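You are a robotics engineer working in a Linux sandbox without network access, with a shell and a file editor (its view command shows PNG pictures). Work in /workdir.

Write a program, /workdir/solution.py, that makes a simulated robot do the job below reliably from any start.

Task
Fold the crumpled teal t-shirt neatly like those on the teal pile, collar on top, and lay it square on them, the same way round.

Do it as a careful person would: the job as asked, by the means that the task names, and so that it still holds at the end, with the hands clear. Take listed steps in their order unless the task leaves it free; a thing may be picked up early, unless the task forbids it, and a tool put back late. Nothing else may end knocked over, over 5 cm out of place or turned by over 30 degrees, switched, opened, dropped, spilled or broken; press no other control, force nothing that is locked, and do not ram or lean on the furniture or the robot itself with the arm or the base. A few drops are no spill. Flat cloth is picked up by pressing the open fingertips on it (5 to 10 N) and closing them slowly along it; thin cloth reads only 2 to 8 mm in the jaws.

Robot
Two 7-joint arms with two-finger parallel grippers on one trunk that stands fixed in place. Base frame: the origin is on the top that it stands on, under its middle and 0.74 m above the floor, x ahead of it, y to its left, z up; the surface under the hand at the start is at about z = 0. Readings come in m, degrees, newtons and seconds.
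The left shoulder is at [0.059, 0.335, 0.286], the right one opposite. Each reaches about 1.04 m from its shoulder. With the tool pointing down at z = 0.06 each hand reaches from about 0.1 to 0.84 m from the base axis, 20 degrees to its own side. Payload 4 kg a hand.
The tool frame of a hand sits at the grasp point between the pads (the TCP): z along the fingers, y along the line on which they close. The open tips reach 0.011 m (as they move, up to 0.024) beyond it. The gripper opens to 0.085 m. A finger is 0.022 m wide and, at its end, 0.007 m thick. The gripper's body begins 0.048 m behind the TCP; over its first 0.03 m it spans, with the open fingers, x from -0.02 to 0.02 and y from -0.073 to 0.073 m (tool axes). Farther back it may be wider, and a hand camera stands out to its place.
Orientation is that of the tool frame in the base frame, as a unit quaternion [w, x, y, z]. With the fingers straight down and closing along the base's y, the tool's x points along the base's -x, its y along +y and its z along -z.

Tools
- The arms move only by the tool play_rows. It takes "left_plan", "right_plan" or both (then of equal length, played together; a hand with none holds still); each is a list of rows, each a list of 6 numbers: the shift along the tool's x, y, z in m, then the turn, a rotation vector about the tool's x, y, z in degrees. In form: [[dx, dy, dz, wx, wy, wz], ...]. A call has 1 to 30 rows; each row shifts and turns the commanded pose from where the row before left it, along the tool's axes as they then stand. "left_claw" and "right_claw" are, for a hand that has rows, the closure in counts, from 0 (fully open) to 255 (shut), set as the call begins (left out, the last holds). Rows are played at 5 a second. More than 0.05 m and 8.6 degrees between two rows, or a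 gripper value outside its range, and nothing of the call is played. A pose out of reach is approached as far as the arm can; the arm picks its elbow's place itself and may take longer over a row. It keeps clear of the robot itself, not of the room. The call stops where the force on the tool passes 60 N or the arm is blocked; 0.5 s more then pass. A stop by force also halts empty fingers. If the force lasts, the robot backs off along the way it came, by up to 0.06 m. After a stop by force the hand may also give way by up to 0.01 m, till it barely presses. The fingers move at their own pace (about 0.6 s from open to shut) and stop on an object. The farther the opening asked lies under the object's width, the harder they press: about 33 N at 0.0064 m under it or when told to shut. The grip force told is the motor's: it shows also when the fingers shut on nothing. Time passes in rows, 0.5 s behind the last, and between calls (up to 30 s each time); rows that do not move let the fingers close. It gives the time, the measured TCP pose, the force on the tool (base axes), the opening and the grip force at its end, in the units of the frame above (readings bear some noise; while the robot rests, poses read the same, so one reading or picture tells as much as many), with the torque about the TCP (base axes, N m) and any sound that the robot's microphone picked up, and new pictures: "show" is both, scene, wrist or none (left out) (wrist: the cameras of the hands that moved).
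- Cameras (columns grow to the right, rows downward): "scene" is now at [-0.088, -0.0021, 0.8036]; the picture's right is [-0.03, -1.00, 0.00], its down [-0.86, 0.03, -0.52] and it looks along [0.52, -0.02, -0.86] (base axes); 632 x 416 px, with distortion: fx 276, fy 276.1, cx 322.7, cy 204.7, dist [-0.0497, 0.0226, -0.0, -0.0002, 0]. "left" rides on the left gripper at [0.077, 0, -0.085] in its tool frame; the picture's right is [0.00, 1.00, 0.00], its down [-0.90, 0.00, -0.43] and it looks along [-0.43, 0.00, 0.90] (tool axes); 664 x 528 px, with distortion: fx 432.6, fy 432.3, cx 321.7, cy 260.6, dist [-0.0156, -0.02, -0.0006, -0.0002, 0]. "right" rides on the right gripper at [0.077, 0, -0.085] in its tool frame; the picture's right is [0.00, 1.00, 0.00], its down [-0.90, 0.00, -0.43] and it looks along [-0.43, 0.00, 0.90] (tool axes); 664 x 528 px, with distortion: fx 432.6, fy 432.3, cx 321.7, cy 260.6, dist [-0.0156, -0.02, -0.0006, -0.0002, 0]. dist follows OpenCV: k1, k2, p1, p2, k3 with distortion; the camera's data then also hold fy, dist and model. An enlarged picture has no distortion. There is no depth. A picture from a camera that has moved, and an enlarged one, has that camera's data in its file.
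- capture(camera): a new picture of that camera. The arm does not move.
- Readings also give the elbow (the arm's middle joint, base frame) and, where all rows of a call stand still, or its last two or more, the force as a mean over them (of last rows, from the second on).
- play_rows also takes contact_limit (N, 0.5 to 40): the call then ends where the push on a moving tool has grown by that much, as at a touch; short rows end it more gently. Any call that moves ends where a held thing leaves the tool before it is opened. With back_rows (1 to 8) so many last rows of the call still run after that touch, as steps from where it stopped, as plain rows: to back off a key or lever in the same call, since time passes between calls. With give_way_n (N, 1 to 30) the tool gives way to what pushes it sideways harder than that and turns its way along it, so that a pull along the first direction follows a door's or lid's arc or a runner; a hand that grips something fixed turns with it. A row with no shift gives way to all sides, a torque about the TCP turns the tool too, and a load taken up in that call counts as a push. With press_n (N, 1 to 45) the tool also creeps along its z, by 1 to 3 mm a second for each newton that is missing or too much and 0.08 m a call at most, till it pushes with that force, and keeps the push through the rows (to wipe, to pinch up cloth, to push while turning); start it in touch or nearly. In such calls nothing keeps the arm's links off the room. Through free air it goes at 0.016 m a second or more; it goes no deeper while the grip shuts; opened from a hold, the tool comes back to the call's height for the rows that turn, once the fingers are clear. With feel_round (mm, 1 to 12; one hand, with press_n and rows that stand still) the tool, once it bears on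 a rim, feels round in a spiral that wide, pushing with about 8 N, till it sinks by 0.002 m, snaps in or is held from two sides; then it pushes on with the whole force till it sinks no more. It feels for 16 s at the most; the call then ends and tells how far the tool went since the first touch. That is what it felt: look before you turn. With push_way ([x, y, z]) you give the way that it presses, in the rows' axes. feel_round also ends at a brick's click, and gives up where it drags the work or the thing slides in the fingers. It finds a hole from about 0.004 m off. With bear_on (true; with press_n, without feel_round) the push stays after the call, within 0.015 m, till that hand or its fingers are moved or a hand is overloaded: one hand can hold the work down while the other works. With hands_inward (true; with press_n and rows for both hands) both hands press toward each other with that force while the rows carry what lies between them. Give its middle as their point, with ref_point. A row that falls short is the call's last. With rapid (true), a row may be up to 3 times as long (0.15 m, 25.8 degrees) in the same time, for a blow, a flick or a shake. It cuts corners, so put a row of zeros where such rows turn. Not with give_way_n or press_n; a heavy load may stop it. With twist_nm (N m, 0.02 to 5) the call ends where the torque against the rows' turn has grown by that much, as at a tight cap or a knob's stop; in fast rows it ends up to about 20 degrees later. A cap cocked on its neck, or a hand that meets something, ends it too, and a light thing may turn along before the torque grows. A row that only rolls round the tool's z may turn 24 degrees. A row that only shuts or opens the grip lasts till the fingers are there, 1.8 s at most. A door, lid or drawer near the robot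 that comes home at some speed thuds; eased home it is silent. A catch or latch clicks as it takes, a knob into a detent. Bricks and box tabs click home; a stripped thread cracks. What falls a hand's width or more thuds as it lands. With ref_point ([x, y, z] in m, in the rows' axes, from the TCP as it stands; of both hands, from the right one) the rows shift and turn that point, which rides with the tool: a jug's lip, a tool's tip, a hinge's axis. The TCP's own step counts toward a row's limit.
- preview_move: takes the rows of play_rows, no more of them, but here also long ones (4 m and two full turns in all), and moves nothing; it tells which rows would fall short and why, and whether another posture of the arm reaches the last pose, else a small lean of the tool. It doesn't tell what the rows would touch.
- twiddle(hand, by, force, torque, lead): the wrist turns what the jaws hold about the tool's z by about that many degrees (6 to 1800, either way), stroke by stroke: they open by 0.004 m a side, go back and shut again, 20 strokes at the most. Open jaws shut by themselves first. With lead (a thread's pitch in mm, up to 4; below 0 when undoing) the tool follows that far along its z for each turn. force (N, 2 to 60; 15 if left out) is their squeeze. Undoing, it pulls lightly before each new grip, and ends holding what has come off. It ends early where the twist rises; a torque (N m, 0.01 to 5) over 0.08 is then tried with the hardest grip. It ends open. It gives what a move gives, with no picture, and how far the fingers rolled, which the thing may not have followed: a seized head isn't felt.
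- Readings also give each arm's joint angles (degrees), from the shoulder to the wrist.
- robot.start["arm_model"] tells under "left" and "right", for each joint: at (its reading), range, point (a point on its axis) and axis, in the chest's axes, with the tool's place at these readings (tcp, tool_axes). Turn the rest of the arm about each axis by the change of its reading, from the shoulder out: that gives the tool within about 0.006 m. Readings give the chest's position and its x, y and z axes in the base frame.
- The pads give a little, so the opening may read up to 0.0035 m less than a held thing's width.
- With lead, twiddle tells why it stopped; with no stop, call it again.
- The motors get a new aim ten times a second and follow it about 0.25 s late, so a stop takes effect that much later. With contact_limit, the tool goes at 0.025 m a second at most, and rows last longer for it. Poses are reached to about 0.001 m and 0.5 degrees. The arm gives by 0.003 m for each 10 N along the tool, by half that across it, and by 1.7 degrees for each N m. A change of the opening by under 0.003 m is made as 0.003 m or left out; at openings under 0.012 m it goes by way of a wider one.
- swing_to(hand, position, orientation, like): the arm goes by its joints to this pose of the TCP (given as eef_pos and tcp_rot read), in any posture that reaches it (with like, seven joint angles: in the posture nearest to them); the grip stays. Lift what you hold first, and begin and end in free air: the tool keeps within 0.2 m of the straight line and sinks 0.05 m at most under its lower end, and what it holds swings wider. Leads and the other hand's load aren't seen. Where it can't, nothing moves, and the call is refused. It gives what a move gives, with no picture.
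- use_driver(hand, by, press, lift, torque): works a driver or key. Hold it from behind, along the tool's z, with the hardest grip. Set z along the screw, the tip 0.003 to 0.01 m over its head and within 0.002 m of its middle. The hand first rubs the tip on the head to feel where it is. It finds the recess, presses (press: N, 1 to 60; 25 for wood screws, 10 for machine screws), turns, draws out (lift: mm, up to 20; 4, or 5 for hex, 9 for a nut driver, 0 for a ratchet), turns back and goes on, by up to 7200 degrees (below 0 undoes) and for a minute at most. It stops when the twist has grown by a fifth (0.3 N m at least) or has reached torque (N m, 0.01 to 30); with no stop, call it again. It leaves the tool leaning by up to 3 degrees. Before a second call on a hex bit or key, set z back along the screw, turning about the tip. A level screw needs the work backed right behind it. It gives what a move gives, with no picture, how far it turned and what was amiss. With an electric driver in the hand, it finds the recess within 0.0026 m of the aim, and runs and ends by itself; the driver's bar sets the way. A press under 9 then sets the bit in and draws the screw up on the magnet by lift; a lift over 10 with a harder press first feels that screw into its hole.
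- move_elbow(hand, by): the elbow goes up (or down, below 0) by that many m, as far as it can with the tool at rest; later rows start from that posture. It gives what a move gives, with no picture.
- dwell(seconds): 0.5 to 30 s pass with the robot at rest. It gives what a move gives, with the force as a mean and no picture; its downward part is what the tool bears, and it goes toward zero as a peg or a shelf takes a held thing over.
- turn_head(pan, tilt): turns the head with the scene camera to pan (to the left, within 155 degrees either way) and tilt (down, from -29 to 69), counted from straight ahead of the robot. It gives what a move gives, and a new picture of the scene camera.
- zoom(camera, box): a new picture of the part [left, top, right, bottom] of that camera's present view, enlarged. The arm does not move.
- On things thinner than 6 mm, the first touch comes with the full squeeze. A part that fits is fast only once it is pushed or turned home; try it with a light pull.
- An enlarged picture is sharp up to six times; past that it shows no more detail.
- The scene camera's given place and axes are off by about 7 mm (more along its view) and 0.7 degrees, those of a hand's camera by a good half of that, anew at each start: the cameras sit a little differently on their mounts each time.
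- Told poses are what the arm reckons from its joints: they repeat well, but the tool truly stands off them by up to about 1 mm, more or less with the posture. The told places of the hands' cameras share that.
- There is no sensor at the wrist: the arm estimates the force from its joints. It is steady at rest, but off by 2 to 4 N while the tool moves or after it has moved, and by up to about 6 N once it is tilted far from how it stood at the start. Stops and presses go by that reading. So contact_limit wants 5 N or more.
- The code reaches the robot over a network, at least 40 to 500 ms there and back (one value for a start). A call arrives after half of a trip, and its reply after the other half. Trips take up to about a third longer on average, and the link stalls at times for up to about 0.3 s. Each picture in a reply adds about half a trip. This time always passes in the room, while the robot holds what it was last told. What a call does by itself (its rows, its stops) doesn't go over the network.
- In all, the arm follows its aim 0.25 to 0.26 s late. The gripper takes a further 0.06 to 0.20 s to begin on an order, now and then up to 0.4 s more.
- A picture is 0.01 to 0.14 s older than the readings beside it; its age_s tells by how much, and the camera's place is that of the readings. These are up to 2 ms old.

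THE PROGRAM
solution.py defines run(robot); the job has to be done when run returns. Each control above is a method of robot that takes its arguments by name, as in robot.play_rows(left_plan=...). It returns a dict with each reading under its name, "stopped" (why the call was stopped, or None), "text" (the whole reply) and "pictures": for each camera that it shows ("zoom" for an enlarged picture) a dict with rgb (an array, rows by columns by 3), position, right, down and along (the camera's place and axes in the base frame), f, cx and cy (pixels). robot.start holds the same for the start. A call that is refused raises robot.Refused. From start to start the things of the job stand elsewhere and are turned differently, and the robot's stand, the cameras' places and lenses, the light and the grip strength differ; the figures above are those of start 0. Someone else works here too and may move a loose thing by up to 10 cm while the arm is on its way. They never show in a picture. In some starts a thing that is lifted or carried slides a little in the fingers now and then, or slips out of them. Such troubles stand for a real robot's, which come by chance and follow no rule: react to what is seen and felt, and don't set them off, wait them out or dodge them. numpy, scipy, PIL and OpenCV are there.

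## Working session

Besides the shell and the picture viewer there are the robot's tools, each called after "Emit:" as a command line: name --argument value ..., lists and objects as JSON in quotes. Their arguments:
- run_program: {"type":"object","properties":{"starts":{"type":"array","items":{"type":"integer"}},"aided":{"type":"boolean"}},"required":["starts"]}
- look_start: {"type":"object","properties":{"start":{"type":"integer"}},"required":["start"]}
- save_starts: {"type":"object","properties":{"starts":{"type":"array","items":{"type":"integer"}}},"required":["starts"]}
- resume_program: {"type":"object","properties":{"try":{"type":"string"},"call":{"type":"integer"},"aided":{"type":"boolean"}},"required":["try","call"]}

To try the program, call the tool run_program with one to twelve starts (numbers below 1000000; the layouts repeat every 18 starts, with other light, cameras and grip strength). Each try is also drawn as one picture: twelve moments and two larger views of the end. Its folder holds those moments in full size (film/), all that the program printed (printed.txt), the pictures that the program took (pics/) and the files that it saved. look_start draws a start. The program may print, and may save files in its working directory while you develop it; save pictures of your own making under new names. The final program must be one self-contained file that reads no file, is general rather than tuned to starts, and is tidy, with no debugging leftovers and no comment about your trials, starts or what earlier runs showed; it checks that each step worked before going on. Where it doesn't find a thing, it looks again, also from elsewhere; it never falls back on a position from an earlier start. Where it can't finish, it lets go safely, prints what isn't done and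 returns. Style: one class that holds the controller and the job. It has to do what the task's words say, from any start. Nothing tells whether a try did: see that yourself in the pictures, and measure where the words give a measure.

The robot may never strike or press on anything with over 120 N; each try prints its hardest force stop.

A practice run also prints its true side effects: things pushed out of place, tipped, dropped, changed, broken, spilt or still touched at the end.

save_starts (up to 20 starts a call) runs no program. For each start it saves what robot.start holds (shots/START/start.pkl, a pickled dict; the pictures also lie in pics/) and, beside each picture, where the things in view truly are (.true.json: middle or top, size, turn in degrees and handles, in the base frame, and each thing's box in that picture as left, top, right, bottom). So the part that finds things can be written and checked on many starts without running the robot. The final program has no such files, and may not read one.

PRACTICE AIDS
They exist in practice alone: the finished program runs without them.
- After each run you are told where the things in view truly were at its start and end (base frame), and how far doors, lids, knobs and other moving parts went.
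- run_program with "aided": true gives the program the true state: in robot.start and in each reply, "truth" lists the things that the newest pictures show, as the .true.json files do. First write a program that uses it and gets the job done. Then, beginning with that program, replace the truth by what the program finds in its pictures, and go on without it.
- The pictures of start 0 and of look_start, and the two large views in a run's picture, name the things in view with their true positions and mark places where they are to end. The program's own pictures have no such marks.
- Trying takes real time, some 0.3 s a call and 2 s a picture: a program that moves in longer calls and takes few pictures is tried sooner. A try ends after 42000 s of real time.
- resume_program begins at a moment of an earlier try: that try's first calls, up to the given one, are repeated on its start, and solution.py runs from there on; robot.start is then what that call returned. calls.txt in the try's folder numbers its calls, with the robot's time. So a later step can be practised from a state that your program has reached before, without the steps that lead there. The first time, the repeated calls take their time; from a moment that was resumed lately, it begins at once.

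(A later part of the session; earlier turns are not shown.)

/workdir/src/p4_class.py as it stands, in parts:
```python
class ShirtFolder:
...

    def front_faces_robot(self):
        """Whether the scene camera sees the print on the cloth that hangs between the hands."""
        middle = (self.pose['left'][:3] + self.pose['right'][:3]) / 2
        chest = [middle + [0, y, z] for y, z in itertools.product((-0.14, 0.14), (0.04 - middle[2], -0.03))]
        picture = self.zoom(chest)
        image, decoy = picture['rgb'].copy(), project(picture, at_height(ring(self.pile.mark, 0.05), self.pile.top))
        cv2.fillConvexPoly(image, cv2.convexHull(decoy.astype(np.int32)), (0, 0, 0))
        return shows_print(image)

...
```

```bash
cd /workdir/dev; for s in 648 669 643 637 645; do echo "--- $s"; grep -E "^==|SAY|rough|FRAME|folding cost|front_faces|SQUARE|LOOK" /workdir/runs/013_start$s/log.txt | sed -e "s/{'own_corners.*lies_open'/open/" | cut -c1-170 | grep -v "take_far" | awk '{printf "%s%s", (/^==/?"\n":" |"), $0}' | sed -e 's/  */ /g' -e 's/left=\[[^]]*\] right=\[[^]]*\]//g' -e "s/ {}//g" -e 's/front_faces_robot/ff/' -e 's/ print=0.0000//g' -e 's/ at=\[[^]]*\]//g' | cut -c1-230; done
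```

```text
--- 648

== survey | LOOK 23 area=0.034
== draw_out | LOOK 29 area=0.061 | ff True | LOOK 42 area=0.073
== spread_by_cuff | ff False | LOOK 55 area=0.089
== spread_by_hem | ff True | LOOK 67 area=0.136 | rough 0.56 lays 2 1 | FRAME o=[ 0.221 -0.223] a=58.7 L=0.430 W=0.313 neck=0.008 res=3.1  out=[33, 54] drop=[20. 15.] | folding cost 3.4155920137746465
== fold_side 1.0 0.093 0.086 | LOOK 78 area=0.108 | rough 5.24 lays 2 1 | FRAME o=[ 0.234 -0.237] a=57.1 L=0.431 W=0.251 neck=0.042 res=2.8  out=[4, 55] drop=[82. 13.]
== fold_side -1.0 0.044 0.034 | LOOK 88 area=0.071 | rough 35.78 lays 2 1 | FRAME o=[ 0.206 -0.223] a=60.2 L=0.431 W=0.172 neck=-0.008 res=2.9  out=[1, 3] drop=[ 31. 355.]
== fold_hem | LOOK 103 area=0.036 | rough 10.93 lays 2 1 | FRAME o=[ 0.314 -0.035] a=60.0 L=0.213 W=0.174 neck=-0.002 res=3.4  out=[2, 1] drop=[ 3. 11.]
== put_on_pile
== check_pile | SQUARE True 0.004 [True]
== take_off_pile
== let_go | LOOK 140 area=0.028 print=0.0012
== draw_out | LOOK 147 area=0.041 | ff False | LOOK 162 area=0.095
== spread_by_cuff | ff False | LOOK 175 area=0.102 print=0.0004
== draw_out | LOOK 181 area=0.051 print=0.0006 | ff False | LOOK 194 area=0.055
== draw_out | LOOK 201 area=0.040 | ff False | LOOK 214 area=0.051
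== draw_out | LOOK 220 area=0.048 print=0.0001 | ff False | LOOK 234 area=0.054
== draw_out | LOOK 240 area=0.044 | ff False | LOOK 254 area=0.060
== spread_by_cuff | ff False | LOOK 267 area=0.076 print=0.0010
== spread_by_hem | ff False | LOOK 282 area=0.077 | rough 5.76 lays 2 1 | FRAME o=[0.399 0.123] a=-105.7 L=0.313 W=0.279 neck=-0.056 res=10.1  out=[11, 10] d
== draw_out | LOOK 289 area=0.060 | LOOK 298 area=0.059 | ff False | LOOK 312 area=0.083 print=0.0007
== spread_by_cuff | ff False | LOOK 325 area=0.093
== spread_by_hem | ff True | LOOK 338 area=0.133 | rough 1.07 lays 2 2 | FRAME o=[ 0.222 -0.224] a=57.6 L=0.427 W=0.314 neck=-0.016 res=2.7  out=[42, 24] drop=[20. 19.] | folding cost 3.4304260166819933
== fold_side 1.0 0.069 0.062 | LOOK 349 area=0.093 | rough 35.69 lays 2 2 | FRAME o=[ 0.254 -0.248] a=57.2 L=0.428 W=0.222 neck=0.032 res=2.3  out=[3, 26] drop=[279. 16.]
== fold_side -1.0 0.059 0.05 | LOOK 360 area=0.071 | rough 10.71 lays 2 2 | FRAME o=[ 0.237 -0.24 ] a=57.7 L=0.426 W=0.177 neck=0.006 res=2.2  out=[5, 5] drop=[184. 17.]
== fold_hem | LOOK 375 area=0.036 | rough 30.34 lays 2 2 | FRAME o=[ 0.345 -0.066] a=57.6 L=0.214 W=0.178 neck=0.010 res=3.2  out=[2, 3] drop=[111. 17.]
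== put_on_pile
== check_pile | SQUARE True -0.005 [False] |SAY The shirt lies folded on the pile.
--- 669

== survey | LOOK 22 area=0.033
== draw_out | LOOK 28 area=0.042 | ff False | LOOK 41 area=0.097
== spread_by_hem | ff False | LOOK 53 area=0.123 | rough 1.50 lays 1 1 | FRAME o=[ 0.439 -0.287] a=123.0 L=0.436 W=0.303 neck=-0.004 res=8.3  out=[33, 38] drop=[23. 27.]
== spread_by_hem | ff False | LOOK 67 area=0.124 | rough 1.48 lays 2 2 | FRAME o=[0.365 0.089] a=-107.9 L=0.418 W=0.305 neck=-0.004 res=8.2  out=[65, 34] drop=[17. 25.]
== spread_by_hem | ff False | LOOK 81 area=0.136 | rough 0.82 lays 3 3 | FRAME o=[0.365 0.089] a=-103.4 L=0.423 W=0.313 neck=0.008 res=4.5  out=[45, 63] drop=[15. 18.] | folding cost 7.157574616766891
== fold_side 1.0 0.092 0.085 | LOOK 92 area=0.107 | rough 5.64 lays 3 3 | FRAME o=[0.342 0.102] a=-105.1 L=0.431 W=0.243 neck=0.044 res=4.1  out=[3, 64] drop=[16. 19.]
== fold_side -1.0 0.047 0.024 | LOOK 103 area=0.069 | rough 35.80 lays 3 3 | FRAME o=[0.374 0.094] a=-103.0 L=0.432 W=0.163 neck=-0.004 res=3.9  out=[3, 3] drop=[ 14. 1432.]
== fold_hem | LOOK 118 area=0.035 | rough 30.30 lays 3 3 | FRAME o=[ 0.324 -0.113] a=-102.4 L=0.212 W=0.170 neck=-0.010 res=4.2  out=[3, 1] drop=[ 0. 1212.]
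== put_on_pile
== check_pile | SQUARE True -0.005 [True]
== take_off_pile
== let_go | LOOK 153 area=0.030 print=0.0009
== draw_out | LOOK 159 area=0.048 | ff False | LOOK 172 area=0.075 print=0.0002
== spread_by_hem | ff True | LOOK 186 area=0.123 | rough 2.18 lays 1 1 | FRAME o=[ 0.185 -0.241] a=56.9 L=0.419 W=0.288 neck=-0.016 res=7.0  out=[83, 30] drop=[ 9. 46.]
== spread_by_hem | ff True | LOOK 200 area=0.124 | rough 1.75 lays 2 2 | FRAME o=[ 0.18 -0.243] a=56.5 L=0.419 W=0.293 neck=-0.014 res=4.5  out=[59, 42] drop=[10. 34.]
== spread_by_hem | ff True | LOOK 215 area=0.123 | rough 1.58 lays 3 3 | FRAME o=[ 0.178 -0.246] a=54.1 L=0.408 W=0.295 neck=-0.008 res=3.0  out=[34, 48] drop=[10. 28.]
== spread_by_hem | ff True | LOOK 230 area=0.122 | rough 1.61 lays 4 4 | FRAME o=[ 0.176 -0.249] a=52.0 L=0.403 W=0.295 neck=-0.008 res=4.5  out=[45, 31] drop=[10. 30.]
== spread_by_hem | ff True | LOOK 245 area=0.121 | rough 1.51 lays 5 5 | FRAME o=[ 0.176 -0.253] a=52.0 L=0.399 W=0.301 neck=-0.014 res=5.3  out=[42, 30] drop=[11. 33.]
== spread_by_hem | ff True | LOOK 260 area=0.124 | rough 1.47 lays 6 6 | FRAME o=[ 0.175 -0.255] a=53.3 L=0.400 W=0.302 neck=-0.018 res=5.7  out=[38, 27] drop=[10. 32.]
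== draw_out | LOOK 267 area=0.057 | ff False | LOOK 281 area=0.071
== draw_out | LOOK 288 area=0.039 | ff False | LOOK 302 area=0.040
== draw_out | LOOK 309 area=0.049 print=0.0003 | ff False | LOOK 323 area=0.105 print=0.0012
== spread_by_hem | ff False | LOOK 337 area=0.127 | rough 0.98 lays 1 7 | FRAME o=[0.364 0.09 ] a=-105.7 L=0.410 W=0.313 neck=-0.008 res=5.4  out=[68, 37] drop=[17. 22.] | folding cost 3.9289922613984545
== fold_side 1.0 0.077 0.07 | LOOK 349 area=0.093 | rough 6.71 lays 1 7 | FRAME o=[0.334 0.108] a=-107.1 L=0.413 W=0.229 neck=0.036 res=5.3  out=[3, 39] drop=[19. 19.]
== fold_side -1.0 0.055 0.036
--- 643

== survey | LOOK 25 area=0.034
== draw_out | LOOK 33 area=0.056 | ff False | LOOK 48 area=0.101
== spread_by_hem | ff False | LOOK 63 area=0.126 | rough 1.20 lays 1 1 | FRAME o=[ 0.361 -0.151] a=104.3 L=0.437 W=0.311 neck=-0.004 res=6.6  out=[55, 7] drop=[21. 25.]
== spread_by_hem | ff True | LOOK 77 area=0.112 | rough 2.40 lays 2 2 | FRAME o=[ 0.24 -0.116] a=51.2 L=0.379 W=0.310 neck=-0.032 res=4.1  out=[29, 19] drop=[13. 39.]
== draw_out | LOOK 84 area=0.073 | LOOK 94 area=0.074 | ff True | LOOK 109 area=0.085
== spread_by_cuff | ff False | LOOK 123 area=0.108
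== spread_by_hem | ff True | LOOK 136 area=0.139 | rough 0.72 lays 2 3 | FRAME o=[0.21 0.251] a=-61.4 L=0.430 W=0.319 neck=-0.008 res=3.9  out=[49, 44] drop=[23. 16.] | folding cost 4.601707883313888
== fold_side 1.0 0.077 0.07 | LOOK 147 area=0.102 | rough 35.87 lays 2 3 | FRAME o=[0.178 0.244] a=-63.0 L=0.435 W=0.235 neck=0.040 res=4.2  out=[1, 45] drop=[27. 15.]
== fold_side -1.0 0.052 0.038 | LOOK 158 area=0.073 | rough 35.88 lays 2 3 | FRAME o=[0.193 0.256] a=-61.0 L=0.435 W=0.169 neck=0.008 res=3.2  out=[1, 3] drop=[1435. 15.]
== fold_hem | LOOK 174 area=0.035 | rough 30.36 lays 2 3 | FRAME o=[0.297 0.065] a=-60.7 L=0.214 W=0.170 neck=-0.006 res=4.5  out=[0, 2] drop=[ 1. 30.]
== put_on_pile
== check_pile | SQUARE False -0.03 [False]
== take_off_pile
== let_go | LOOK 206 area=0.028 print=0.0011
== draw_out | LOOK 212 area=0.025 print=0.0004 | ff True | LOOK 226 area=0.048 print=0.0001
== draw_out | LOOK 234 area=0.061 | ff False | LOOK 247 area=0.047
== draw_out | LOOK 254 area=0.057 | ff False | LOOK 268 area=0.082
== spread_by_cuff | ff False | LOOK 281 area=0.102
== spread_by_hem | ff False | LOOK 296 area=0.132 | rough 0.72 lays 2 1 | FRAME o=[ 0.268 -0.189] a=88.0 L=0.439 W=0.313 neck=-0.008 res=4.0  out=[66, 23] drop=[21. 18.] | folding cost 10.469217643705646
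== fold_side 1.0 0.077 0.07 | LOOK 308 area=0.094 | rough 35.93 lays 2 1 | FRAME o=[ 0.303 -0.191] a=87.2 L=0.437 W=0.227 neck=0.034 res=3.9  out=[3, 25] drop=[81. 17.]
== fold_side -1.0 0.056 0.044 | LOOK 318 area=0.073 | rough 35.95 lays 2 1 | FRAME o=[ 0.268 -0.193] a=85.5 L=0.438 W=0.158 neck=0.014 res=4.0  out=[7, 13] drop=[61. 18.]
== fold_hem | LOOK 333 area=0.038 | rough 10.80 lays 2 1 | FRAME o=[0.272 0.028] a=84.3 L=0.218 W=0.176 neck=0.006 res=3.7  out=[4, 13] drop=[39. 20.]
== put_on_pile
== check_pile | SQUARE False -0.046 [False] |SAY Not done: the shirt is on the pile, but does not lie square on it.
--- 637

== survey | LOOK 21 area=0.034
== draw_out | LOOK 28 area=0.052 | ff False | LOOK 43 area=0.107
== spread_by_hem | ff True | LOOK 56 area=0.131 | rough 1.07 lays 1 1 | FRAME o=[ 0.143 -0.038] a=-30.9 L=0.418 W=0.314 neck=0.016 res=2.5  out=[39, 40] drop=[17. 19.]
== spread_by_hem | ff False | LOOK 72 area=0.134 | rough 0.93 lays 2 2 | FRAME o=[0.302 0.187] a=-91.1 L=0.418 W=0.317 neck=0.014 res=2.3  out=[46, 39] drop=[17. 18.] | folding cost 5.559788856150854
== fold_side 1.0 0.099 0.092 | LOOK 84 area=0.106 | rough 7.85 lays 2 2 | FRAME o=[0.285 0.19 ] a=-92.9 L=0.420 W=0.256 neck=0.046 res=2.3  out=[2, 41] drop=[21. 17.]
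== fold_side -1.0 0.041 0.028 | LOOK 95 area=0.067 | rough 35.65 lays 2 2 | FRAME o=[0.327 0.195] a=-92.1 L=0.426 W=0.163 neck=-0.004 res=2.9  out=[3, 5] drop=[ 25. 335.]
== fold_hem | LOOK 109 area=0.033 | rough 30.26 lays 2 2 | FRAME o=[ 0.322 -0.011] a=-93.1 L=0.210 W=0.166 neck=-0.004 res=4.7  out=[1, 1] drop=[ 6. 46.]
== put_on_pile
== check_pile | SQUARE False -0.029 [False]
== take_off_pile
== let_go | LOOK 145 area=0.028 print=0.0008
== draw_out | LOOK 152 area=0.041 print=0.0002 | ff False | LOOK 166 area=0.071 print=0.0003
== draw_out | LOOK 173 area=0.036 | ff False | LOOK 186 area=0.056 print=0.0012
== spread_by_hem | ff False | LOOK 199 area=0.108 | rough 4.93 lays 1 1 | FRAME o=[0.363 0.113] a=-97.8 L=0.385 W=0.279 neck=0.074 res=10.0  out=[34, 15] drop=[28. 3.]
== draw_out | LOOK 205 area=0.056 | ff False | LOOK 219 area=0.095
== spread_by_hem | ff True | LOOK 233 area=0.136 | rough 1.07 lays 1 2 | FRAME o=[ 0.2 -0.216] a=60.5 L=0.418 W=0.318 neck=-0.014 res=5.9  out=[47, 50] drop=[18. 18.] | folding cost 4.498906707011333
== fold_side 1.0 0.07 0.063 | LOOK 245 area=0.095 | rough 35.60 lays 1 2 | FRAME o=[ 0.223 -0.246] a=59.0 L=0.424 W=0.217 neck=0.034 res=4.3  out=[3, 53] drop=[1424. 14.]
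== fold_side -1.0 0.059 0.045 | LOOK 255 area=0.066 | rough 35.69 lays 1 2 | FRAME o=[ 0.204 -0.235] a=60.4 L=0.428 W=0.156 neck=-0.006 res=3.6  out=[3, 2] drop=[ 15. 1428.]
== fold_hem | LOOK 270 area=0.034 | rough 30.43 lays 1 2 | FRAME o=[ 0.307 -0.058] a=60.6 L=0.217 W=0.159 neck=-0.002 res=3.7  out=[3, 1] drop=[15. 44.]
== put_on_pile |SAY Starting this step again: a hand holds only the outer layers
== let_go | LOOK 288 area=0.034 | rough 30.45 lays 1 2 | FRAME o=[ 0.31 -0.054] a=61.0 L=0.218 W=0.158 neck=0.000 res=3.5  out=[6, 3] drop=[16. 26.]
== put_on_pile
== check_pile | SQUARE True -0.021 [False] |SAY The shirt lies folded on the pile.
--- 645

== survey | LOOK 23 area=0.033
== draw_out | LOOK 30 area=0.044 | ff False | LOOK 43 area=0.097
== spread_by_hem | ff False | LOOK 56 area=0.129 | rough 1.02 lays 1 1 | FRAME o=[ 0.353 -0.409] a=90.8 L=0.415 W=0.313 neck=0.010 res=5.6  out=[38, 58] drop=[19. 19.] | folding cost 80.0
== spread_by_hem | ff False | LOOK 71 area=0.137 | rough 1.11 lays 2 2 | FRAME o=[ 0.516 -0.123] a=-136.5 L=0.430 W=0.311 neck=0.010 res=6.1  out=[57, 43] drop=[17. 19.] | folding cost 80.0
== spread_by_hem | ff False | LOOK 85 area=0.136 | rough 0.80 lays 3 3 | FRAME o=[ 0.477 -0.071] a=-116.4 L=0.423 W=0.317 neck=0.012 res=4.0  out=[45, 41] drop=[18. 18.] | folding cost 80.0
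== spread_by_hem | ff True | LOOK 100 area=0.133 | rough 0.98 lays 4 4 | FRAME o=[ 0.285 -0.015] a=-69.2 L=0.419 W=0.320 neck=0.002 res=5.4  out=[25, 47] drop=[17. 26.] | folding cost 5.168428911572375
== fold_side 1.0 0.086 0.079 | LOOK 111 area=0.105 | rough 5.35 lays 4 4 | FRAME o=[ 0.257 -0.015] a=-71.0 L=0.427 W=0.246 neck=0.042 res=4.7  out=[2, 48] drop=[26. 22.]
== fold_side -1.0 0.044 0.027 | LOOK 123 area=0.067 | rough 35.71 lays 4 4 | FRAME o=[ 0.287 -0.006] a=-67.4 L=0.428 W=0.164 neck=-0.010 res=4.8  out=[2, 5] drop=[ 24. 1428.]
== fold_hem |SAY Starting this step again: a hand has no cloth
== let_go | LOOK 137 area=0.066 | rough 35.49 lays 4 4 | FRAME o=[ 0.29 -0.008] a=-67.5 L=0.420 W=0.168 neck=-0.008 res=4.5  out=[3, 6] drop=[ 30. 1420.]
== fold_hem | LOOK 151 area=0.034 | rough 30.39 lays 4 4 | FRAME o=[ 0.374 -0.192] a=-70.2 L=0.216 W=0.161 neck=-0.006 res=4.9  out=[6, 1] drop=[ 18. 1216.]
== put_on_pile
== check_pile | SQUARE True 0.021 [False] |SAY The shirt lies folded on the pile.
```

```bash
cd /workdir; ls; ls dev; wc -l src/*; cat src/p0_head* src/p1_vision*
```

```text
__pycache__
dev
pics
runs
shots
solution.py
src
start0
ball.sh
bench.py
cam.py
chk.py
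devwrap.py
dset.pkl
dset.py
e.py
e1.py
e10.py
e11.py
e12.py
e13.py
e2.py
e3.py
e4.py
e5.py
e6.py
e7.py
e8.py
e9.py
ed.py
face.py
h1.py
h2.py
h3.py
hl.py
hs.py
kin.py
lg.sh
lib.py
looks.py
m5.py
mall.sh
mk.sh
mock.py
mock2.py
mont.py
pick.py
pk.py
slv.py
slv2.py
src_006
src_008
src_009
src_010
src_011
src_012
src_013
state.py
t_a.py
t_apex.py
t_cal.py
t_cal2.py
t_ends.py
t_face.py
t_fl.py
t_grid.py
t_hem.py
t_hem2.py
t_ik.py
t_lay.py
t_lobe.py
t_lobe2.py
t_neck.py
t_nk.py
t_nk2.py
t_nk3.py
t_pin.py
t_pm.py
t_put.py
t_run.py
t_shape.py
t_side.py
t_side2.py
t_slv.py
t_space.py
t_sq.py
t_sw.py
t_tip.py
t_top.py
t_view.py
t_wood.py
tr.py
vis.py
   76 src/p0_head.py
  191 src/p1_vision.py
  213 src/p2_shape.py
  322 src/p3_arm.py
  865 src/p4_class.py
 1667 total
"""Folds a crumpled t-shirt and lays it on the pile of folded ones.

Lengths are in m and angles in degrees, all in the base frame. A hand's pose is the vector
[x, y, z, azimuth, lean_x, lean_y]: the place of the shut fingertips, the side to which the hand's
camera stands out (the fingers close across it) and the lean of the fingers from straight down.
"""
import contextlib
import itertools
from types import SimpleNamespace

import cv2
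import numpy as np
from scipy import ndimage, optimize
from scipy.spatial.transform import Rotation

HANDS = ('left', 'right')
SIDE = {'left': 1.0, 'right': -1.0}

# Top views: a row is a step along x and a column a step along y.
CELL = 0.0015
CORNER = np.array([-0.3, -0.96])
SHAPE = (800, 1280)

EDGE_STEP = 0.002

# The robot
TIP = 0.024                     # shut fingertips beyond the TCP
FULL_OPENING = 0.0855
UPPER_ARM, FOREARM, HAND = 0.4208, 0.3143, 0.3335
CHEST = np.array([0, 0, 0.2858])
SHOULDER = {hand: CHEST + [0.06, 0.33 * SIDE[hand], 0] for hand in HANDS}
ROW_TURN = 8.0

# Balls (x, y, z, radius) that enclose a hand, in its tool axes from the fingertips, and the fixed parts.
HAND_BALLS = np.array([[0, 0, -0.022, 0.02], [0, 0.032, -0.07, 0.03], [0, -0.032, -0.07, 0.03],
                       [0, 0, -0.115, 0.044], [0, 0, -0.17, 0.047], [0, 0, -0.25, 0.047], [0, 0, -HAND, 0.052],
                       [0.086, 0, -0.115, 0.034], [0.056, 0.028, -0.185, 0.026], [0.056, -0.028, -0.185, 0.026]])
TRUNK_BALLS = np.array([[0.06, y, z, radius] for y in (0.33, -0.33)
                        for z, radius in ((0.03, 0.05), (0.09, 0.05), (0.15, 0.05), (0.22, 0.055), (0.286, 0.065))]
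                       + [[0, 0, 0.04, 0.048], [0.03, 0, 0.115, 0.036], [-0.09, 0, 0.8, 0.08]]
                       + [[-0.02 - 0.08 * z, 0, z, 0.042] for z in np.arange(0.14, 0.75, 0.08)])

COMFORTS = (0.025, 0.05)        # the margins below which a pose begins to cost, in a first and a second planning
LEAST_MARGINS = (0.0, -0.008)   # the margins that a way is tried with

# How readily a pose gives way: degrees of azimuth, of lean toward the camera's side and of lean across it.
RIGID = 0.01
PINCHING = (18.0, 18.0, 2.0)
CARRYING = (35.0, 30.0, 30.0)
LANDING = (25.0, 20.0, 20.0)
GRABBING = (45.0, 18.0, 2.0)
DANGLING = (90.0, 40.0, 40.0)
LIFTING = [PINCHING] + [CARRYING] * 5
LAYING = [CARRYING] * 7 + [LANDING] * 3
FOLDING = [PINCHING] + [LANDING] * 7 + [CARRYING]
PILING = [(10, 22, 2)] + [(12, 25, 25)] * 2 + [(15, 40, 40)] * 7 + [(10, 35, 25)] * 3 + [(15, 40, 40)] * 2
PARK = {hand: np.array([0.37, 0.35 * SIDE[hand], 0.33, 0, 0, 0]) for hand in HANDS}

# The t-shirt, spread out
SHIRT_LENGTH, SHIRT_WIDTH = 0.432, 0.316
HEM_WIDTH, CUFF_WIDTH = 0.295, 0.095
LAYER = 0.0009
# How far it hangs from one tip, from two tips and from its hem
LINE_DEPTH, SPREAD_DEPTH, HEM_DEPTH = 0.44, 0.31, 0.415

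# Pinches at an edge: the opening of the jaws and how far inside the edge their middle is
HEM_PINCH, SIDE_PINCH, STRIP_PINCH, PACKET_PINCH = (0.028, 0.008), (0.028, 0.007), (0.034, 0.01), (0.044, 0.013)
TAPER = 0.007                   # how much farther in a side is folded at the shoulder, where the fold opens a little

# The job
SIZE_TOLERANCE = 0.021
STICKING_OUT = 0.014
MOST_LAYS = 6                   # lays in a row, after which the shirt is drawn out anew
UNREACHABLE = 80.0              # the cost of a place where a step is out of reach
LAST_RESTART = 850.0            # the time after which a shirt that lies askew is left on the pile
TIME_LIMIT, STEP_LIMIT = 1250.0, 80

# ---------------------------------------------------------------- plane geometry

def unit(vector):
    vector = np.asarray(vector, float)
    return vector / np.maximum(np.linalg.norm(vector, axis=-1, keepdims=True), 1e-9)


def heading(angle):
    """The level unit vector at this angle."""
    return np.stack([np.cos(np.radians(angle)), np.sin(np.radians(angle))], -1)


def bearing(vector):
    vector = np.asarray(vector, float)
    return np.degrees(np.arctan2(vector[..., 1], vector[..., 0]))


def left_of(vector):
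    vector = np.asarray(vector, float)
    return np.stack([-vector[..., 1], vector[..., 0]], -1)


def wrapped(angle):
    return (angle + 180.0) % 360.0 - 180.0


def distance(a, b):
    return np.linalg.norm(np.asarray(a, float) - b, axis=-1)


def spot(points, origin, angle):
    """Points of a frame at this origin and angle, in the base frame."""
    points = np.asarray(points, float)
    return origin + points[..., :1] * heading(angle) + points[..., 1:] * left_of(heading(angle))


def grid(first, second):
    return np.stack(np.meshgrid(first, second), -1).reshape(-1, 2)


def mirrored(*points):
    return np.vstack([points, np.multiply(points, [1, -1])])


# ---------------------------------------------------------------- cameras

def camera_axes(picture):
    return np.stack([picture['right'], picture['down'], picture['along']], 1)


def remounted(picture, error):
    """The picture with its camera shifted and turned by error, in the camera's own axes."""
    axes = camera_axes(picture)
    right, down, along = (axes @ Rotation.from_rotvec(error[3:]).as_matrix()).T
    return {**picture, 'position': picture['position'] + axes @ error[:3], 'right': right, 'down': down, 'along': along}


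def project(picture, points):
    """The pixels (column, row) that show these points; far outside the picture where none does."""
    local = (np.asarray(points, float) - picture['position']) @ camera_axes(picture)
    x, y = np.moveaxis(local[..., :2] / np.maximum(local[..., 2:], 1e-3), -1, 0)
    k1, k2, p1, p2, k3 = picture.get('dist', np.zeros(5))
    r2 = np.minimum(x * x + y * y, 2.5)
    gain = 1 + r2 * (k1 + r2 * (k2 + r2 * k3))
    column = picture['cx'] + picture['f'] * (x * gain + 2 * p1 * x * y + p2 * (r2 + 2 * x * x))
    row = picture['cy'] + picture.get('fy', picture['f']) * (y * gain + 2 * p2 * x * y + p1 * (r2 + 2 * y * y))
    return np.where((r2 < 2.5)[..., None], np.stack([column, row], -1), -1e4)


def at_height(points, z):
    points = np.asarray(points, float)
    return np.concatenate([points, np.full(points.shape[:-1] + (1,), z)], -1)


def cell_points(cells):
    return CORNER + CELL * np.asarray(cells, float)


def point_cells(points):
    return np.clip(np.rint((np.asarray(points) - CORNER) / CELL).astype(int), 0, np.array(SHAPE) - 1)


def sample(raster, points):
    cells = point_cells(points)
    return raster[cells[..., 0], cells[..., 1]]


def top_view(picture, z=0.0):
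    """The picture as if everything in it lay at height z and were seen from above; black where unseen."""
    coarse = np.stack(np.meshgrid(np.arange(1.5, SHAPE[0], 4), np.arange(1.5, SHAPE[1], 4), indexing='ij'), -1)
    pixels = project(picture, at_height(cell_points(coarse), z)).astype(np.float32)
    return cv2.remap(picture['rgb'], cv2.resize(pixels, SHAPE[::-1]), None, cv2.INTER_LINEAR)


def disc(radius):
    size = 2 * int(round(radius / CELL)) + 1
    return cv2.getStructuringElement(cv2.MORPH_ELLIPSE, (size, size))


def morph(mask, operation, radius):
    return cv2.morphologyEx(mask.astype(np.uint8), operation, disc(radius)) > 0


def hues(image):
    """The logarithms of red over green and of green over blue, and the brightness."""
    smooth = cv2.GaussianBlur(image.astype(np.float32), (0, 0), 0.8) + 3
    red, green, blue = np.moveaxis(smooth, -1, 0)
    return np.log(red / green), np.log(green / blue), green


def wood_mask(image):
    """Where a top view shows the bare table: the prevailing warm colour, paler in glare and deeper in shade."""
    red, yellow, bright = hues(image)
    warm = (red > 0.02) & (red < 0.33) & (yellow > 0.13) & (yellow > red) & (bright > 50)
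    if warm.sum() < 1000:
        return warm
    deeper = yellow - np.median(yellow[warm])
    redder = red - np.median(red[warm]) - 0.45 * deeper
    like = (abs(redder) < 0.06) & (deeper > -0.17) & (deeper < 0.35) & (bright > 35)
    return morph(morph(like, cv2.MORPH_CLOSE, 0.003), cv2.MORPH_OPEN, 0.012)


def floor_mask(image, table):
    """Where a top view shows the floor, which is a good deal redder than the table."""
    red, yellow, bright = hues(image)
    like = (red > np.median(red[table]) + 0.2) & (yellow > 0.1) & (bright > 12)
    return morph(morph(like, cv2.MORPH_CLOSE, 0.009), cv2.MORPH_OPEN, 0.025)


def largest_part(mask):
    labels = ndimage.label(morph(mask, cv2.MORPH_CLOSE, 0.015))[0]
    return ndimage.binary_fill_holes(labels == np.bincount(labels[labels > 0]).argmax())


def depth_in(mask):
    """How far each cell lies inside a mask; below 0 outside."""
    return CELL * (ndimage.distance_transform_edt(mask) - ndimage.distance_transform_edt(~mask))


def wood_grain(picture):
    """The fine pattern of the table in a top view, and where there is any."""
    image = top_view(picture)
    wood = morph(wood_mask(image), cv2.MORPH_ERODE, 0.01)
    shade = np.log(image[..., 1:].sum(-1, dtype=np.float32) + 4)
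    return (cv2.GaussianBlur(shade, (0, 0), 1.2) - cv2.GaussianBlur(shade, (0, 0), 5)) * wood, wood


def grain_matches(first, second, half=28, reach=30):
    """Pairs of table points at which two results of wood_grain show the same patch."""
    pairs, margin = [], half + reach
    for row, column in itertools.product(range(margin, SHAPE[0] - margin, 36), range(margin, SHAPE[1] - margin, 36)):
        patch = np.s_[row - half:row + half + 1, column - half:column + half + 1]
        if second[1][patch].mean() < 0.95 or first[1][patch].mean() < 0.8:
            continue
        window = first[0][row - margin:row + margin + 1, column - margin:column + margin + 1]
        score = cv2.matchTemplate(window, second[0][patch], cv2.TM_CCOEFF_NORMED)
        i, j = np.unravel_index(score.argmax(), score.shape)
        if score[i, j] < 0.6 or min(i, j) == 0 or max(i, j) == 2 * reach:
            continue
        fine = [0.5 * (a - c) / min(a - 2 * b + c, -1e-6) for a, b, c in (score[i - 1:i + 2, j], score[i, j - 1:j + 2])]
        pairs.append([[row + i - reach + fine[0], column + j - reach + fine[1]], [row, column]])
    return cell_points(np.reshape(pairs, (-1, 2, 2)))


def mount_errors(views):
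    """How each camera sits on its mount, from the table's grain in (camera name, picture) views."""
    names = ['scene', *HANDS]
    grains = [wood_grain(picture) for _, picture in views]
    links = []
    for a, b in itertools.combinations(range(len(views)), 2):
        pairs = grain_matches(grains[a], grains[b]) if views[b][0] != 'scene' else []
        if len(pairs) >= 4:
            links.append([(*views[k], at_height(pairs[:, end], 0.0)) for end, k in enumerate((a, b))])
    spread = np.array([[0.006] * 3 + [0.01] * 3] + 2 * [[0.004] * 3 + [0.006] * 3])

    def landing(name, picture, points, errors):
        true = remounted(picture, errors[names.index(name)])
        rays = (points - picture['position']) @ camera_axes(picture) @ camera_axes(true).T
        return (true['position'] - rays * true['position'][2] / rays[:, 2:])[:, :2]

    def misfit(scaled):
        errors = scaled.reshape(3, 6) * spread
        gaps = [(landing(*a, errors) - landing(*b, errors)).ravel() / 0.0015 for a, b in links]
        return np.concatenate([0.5 * scaled, *gaps])

    rough = optimize.least_squares(misfit, np.zeros(18), loss='soft_l1').x
    fit = optimize.least_squares(misfit, rough, loss='cauchy')
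    agreeing = int((abs(fit.fun[18:]).reshape(-1, 2).max(1) < 1.5).sum())
    return dict(zip(names, fit.x.reshape(3, 6) * spread)), agreeing
```

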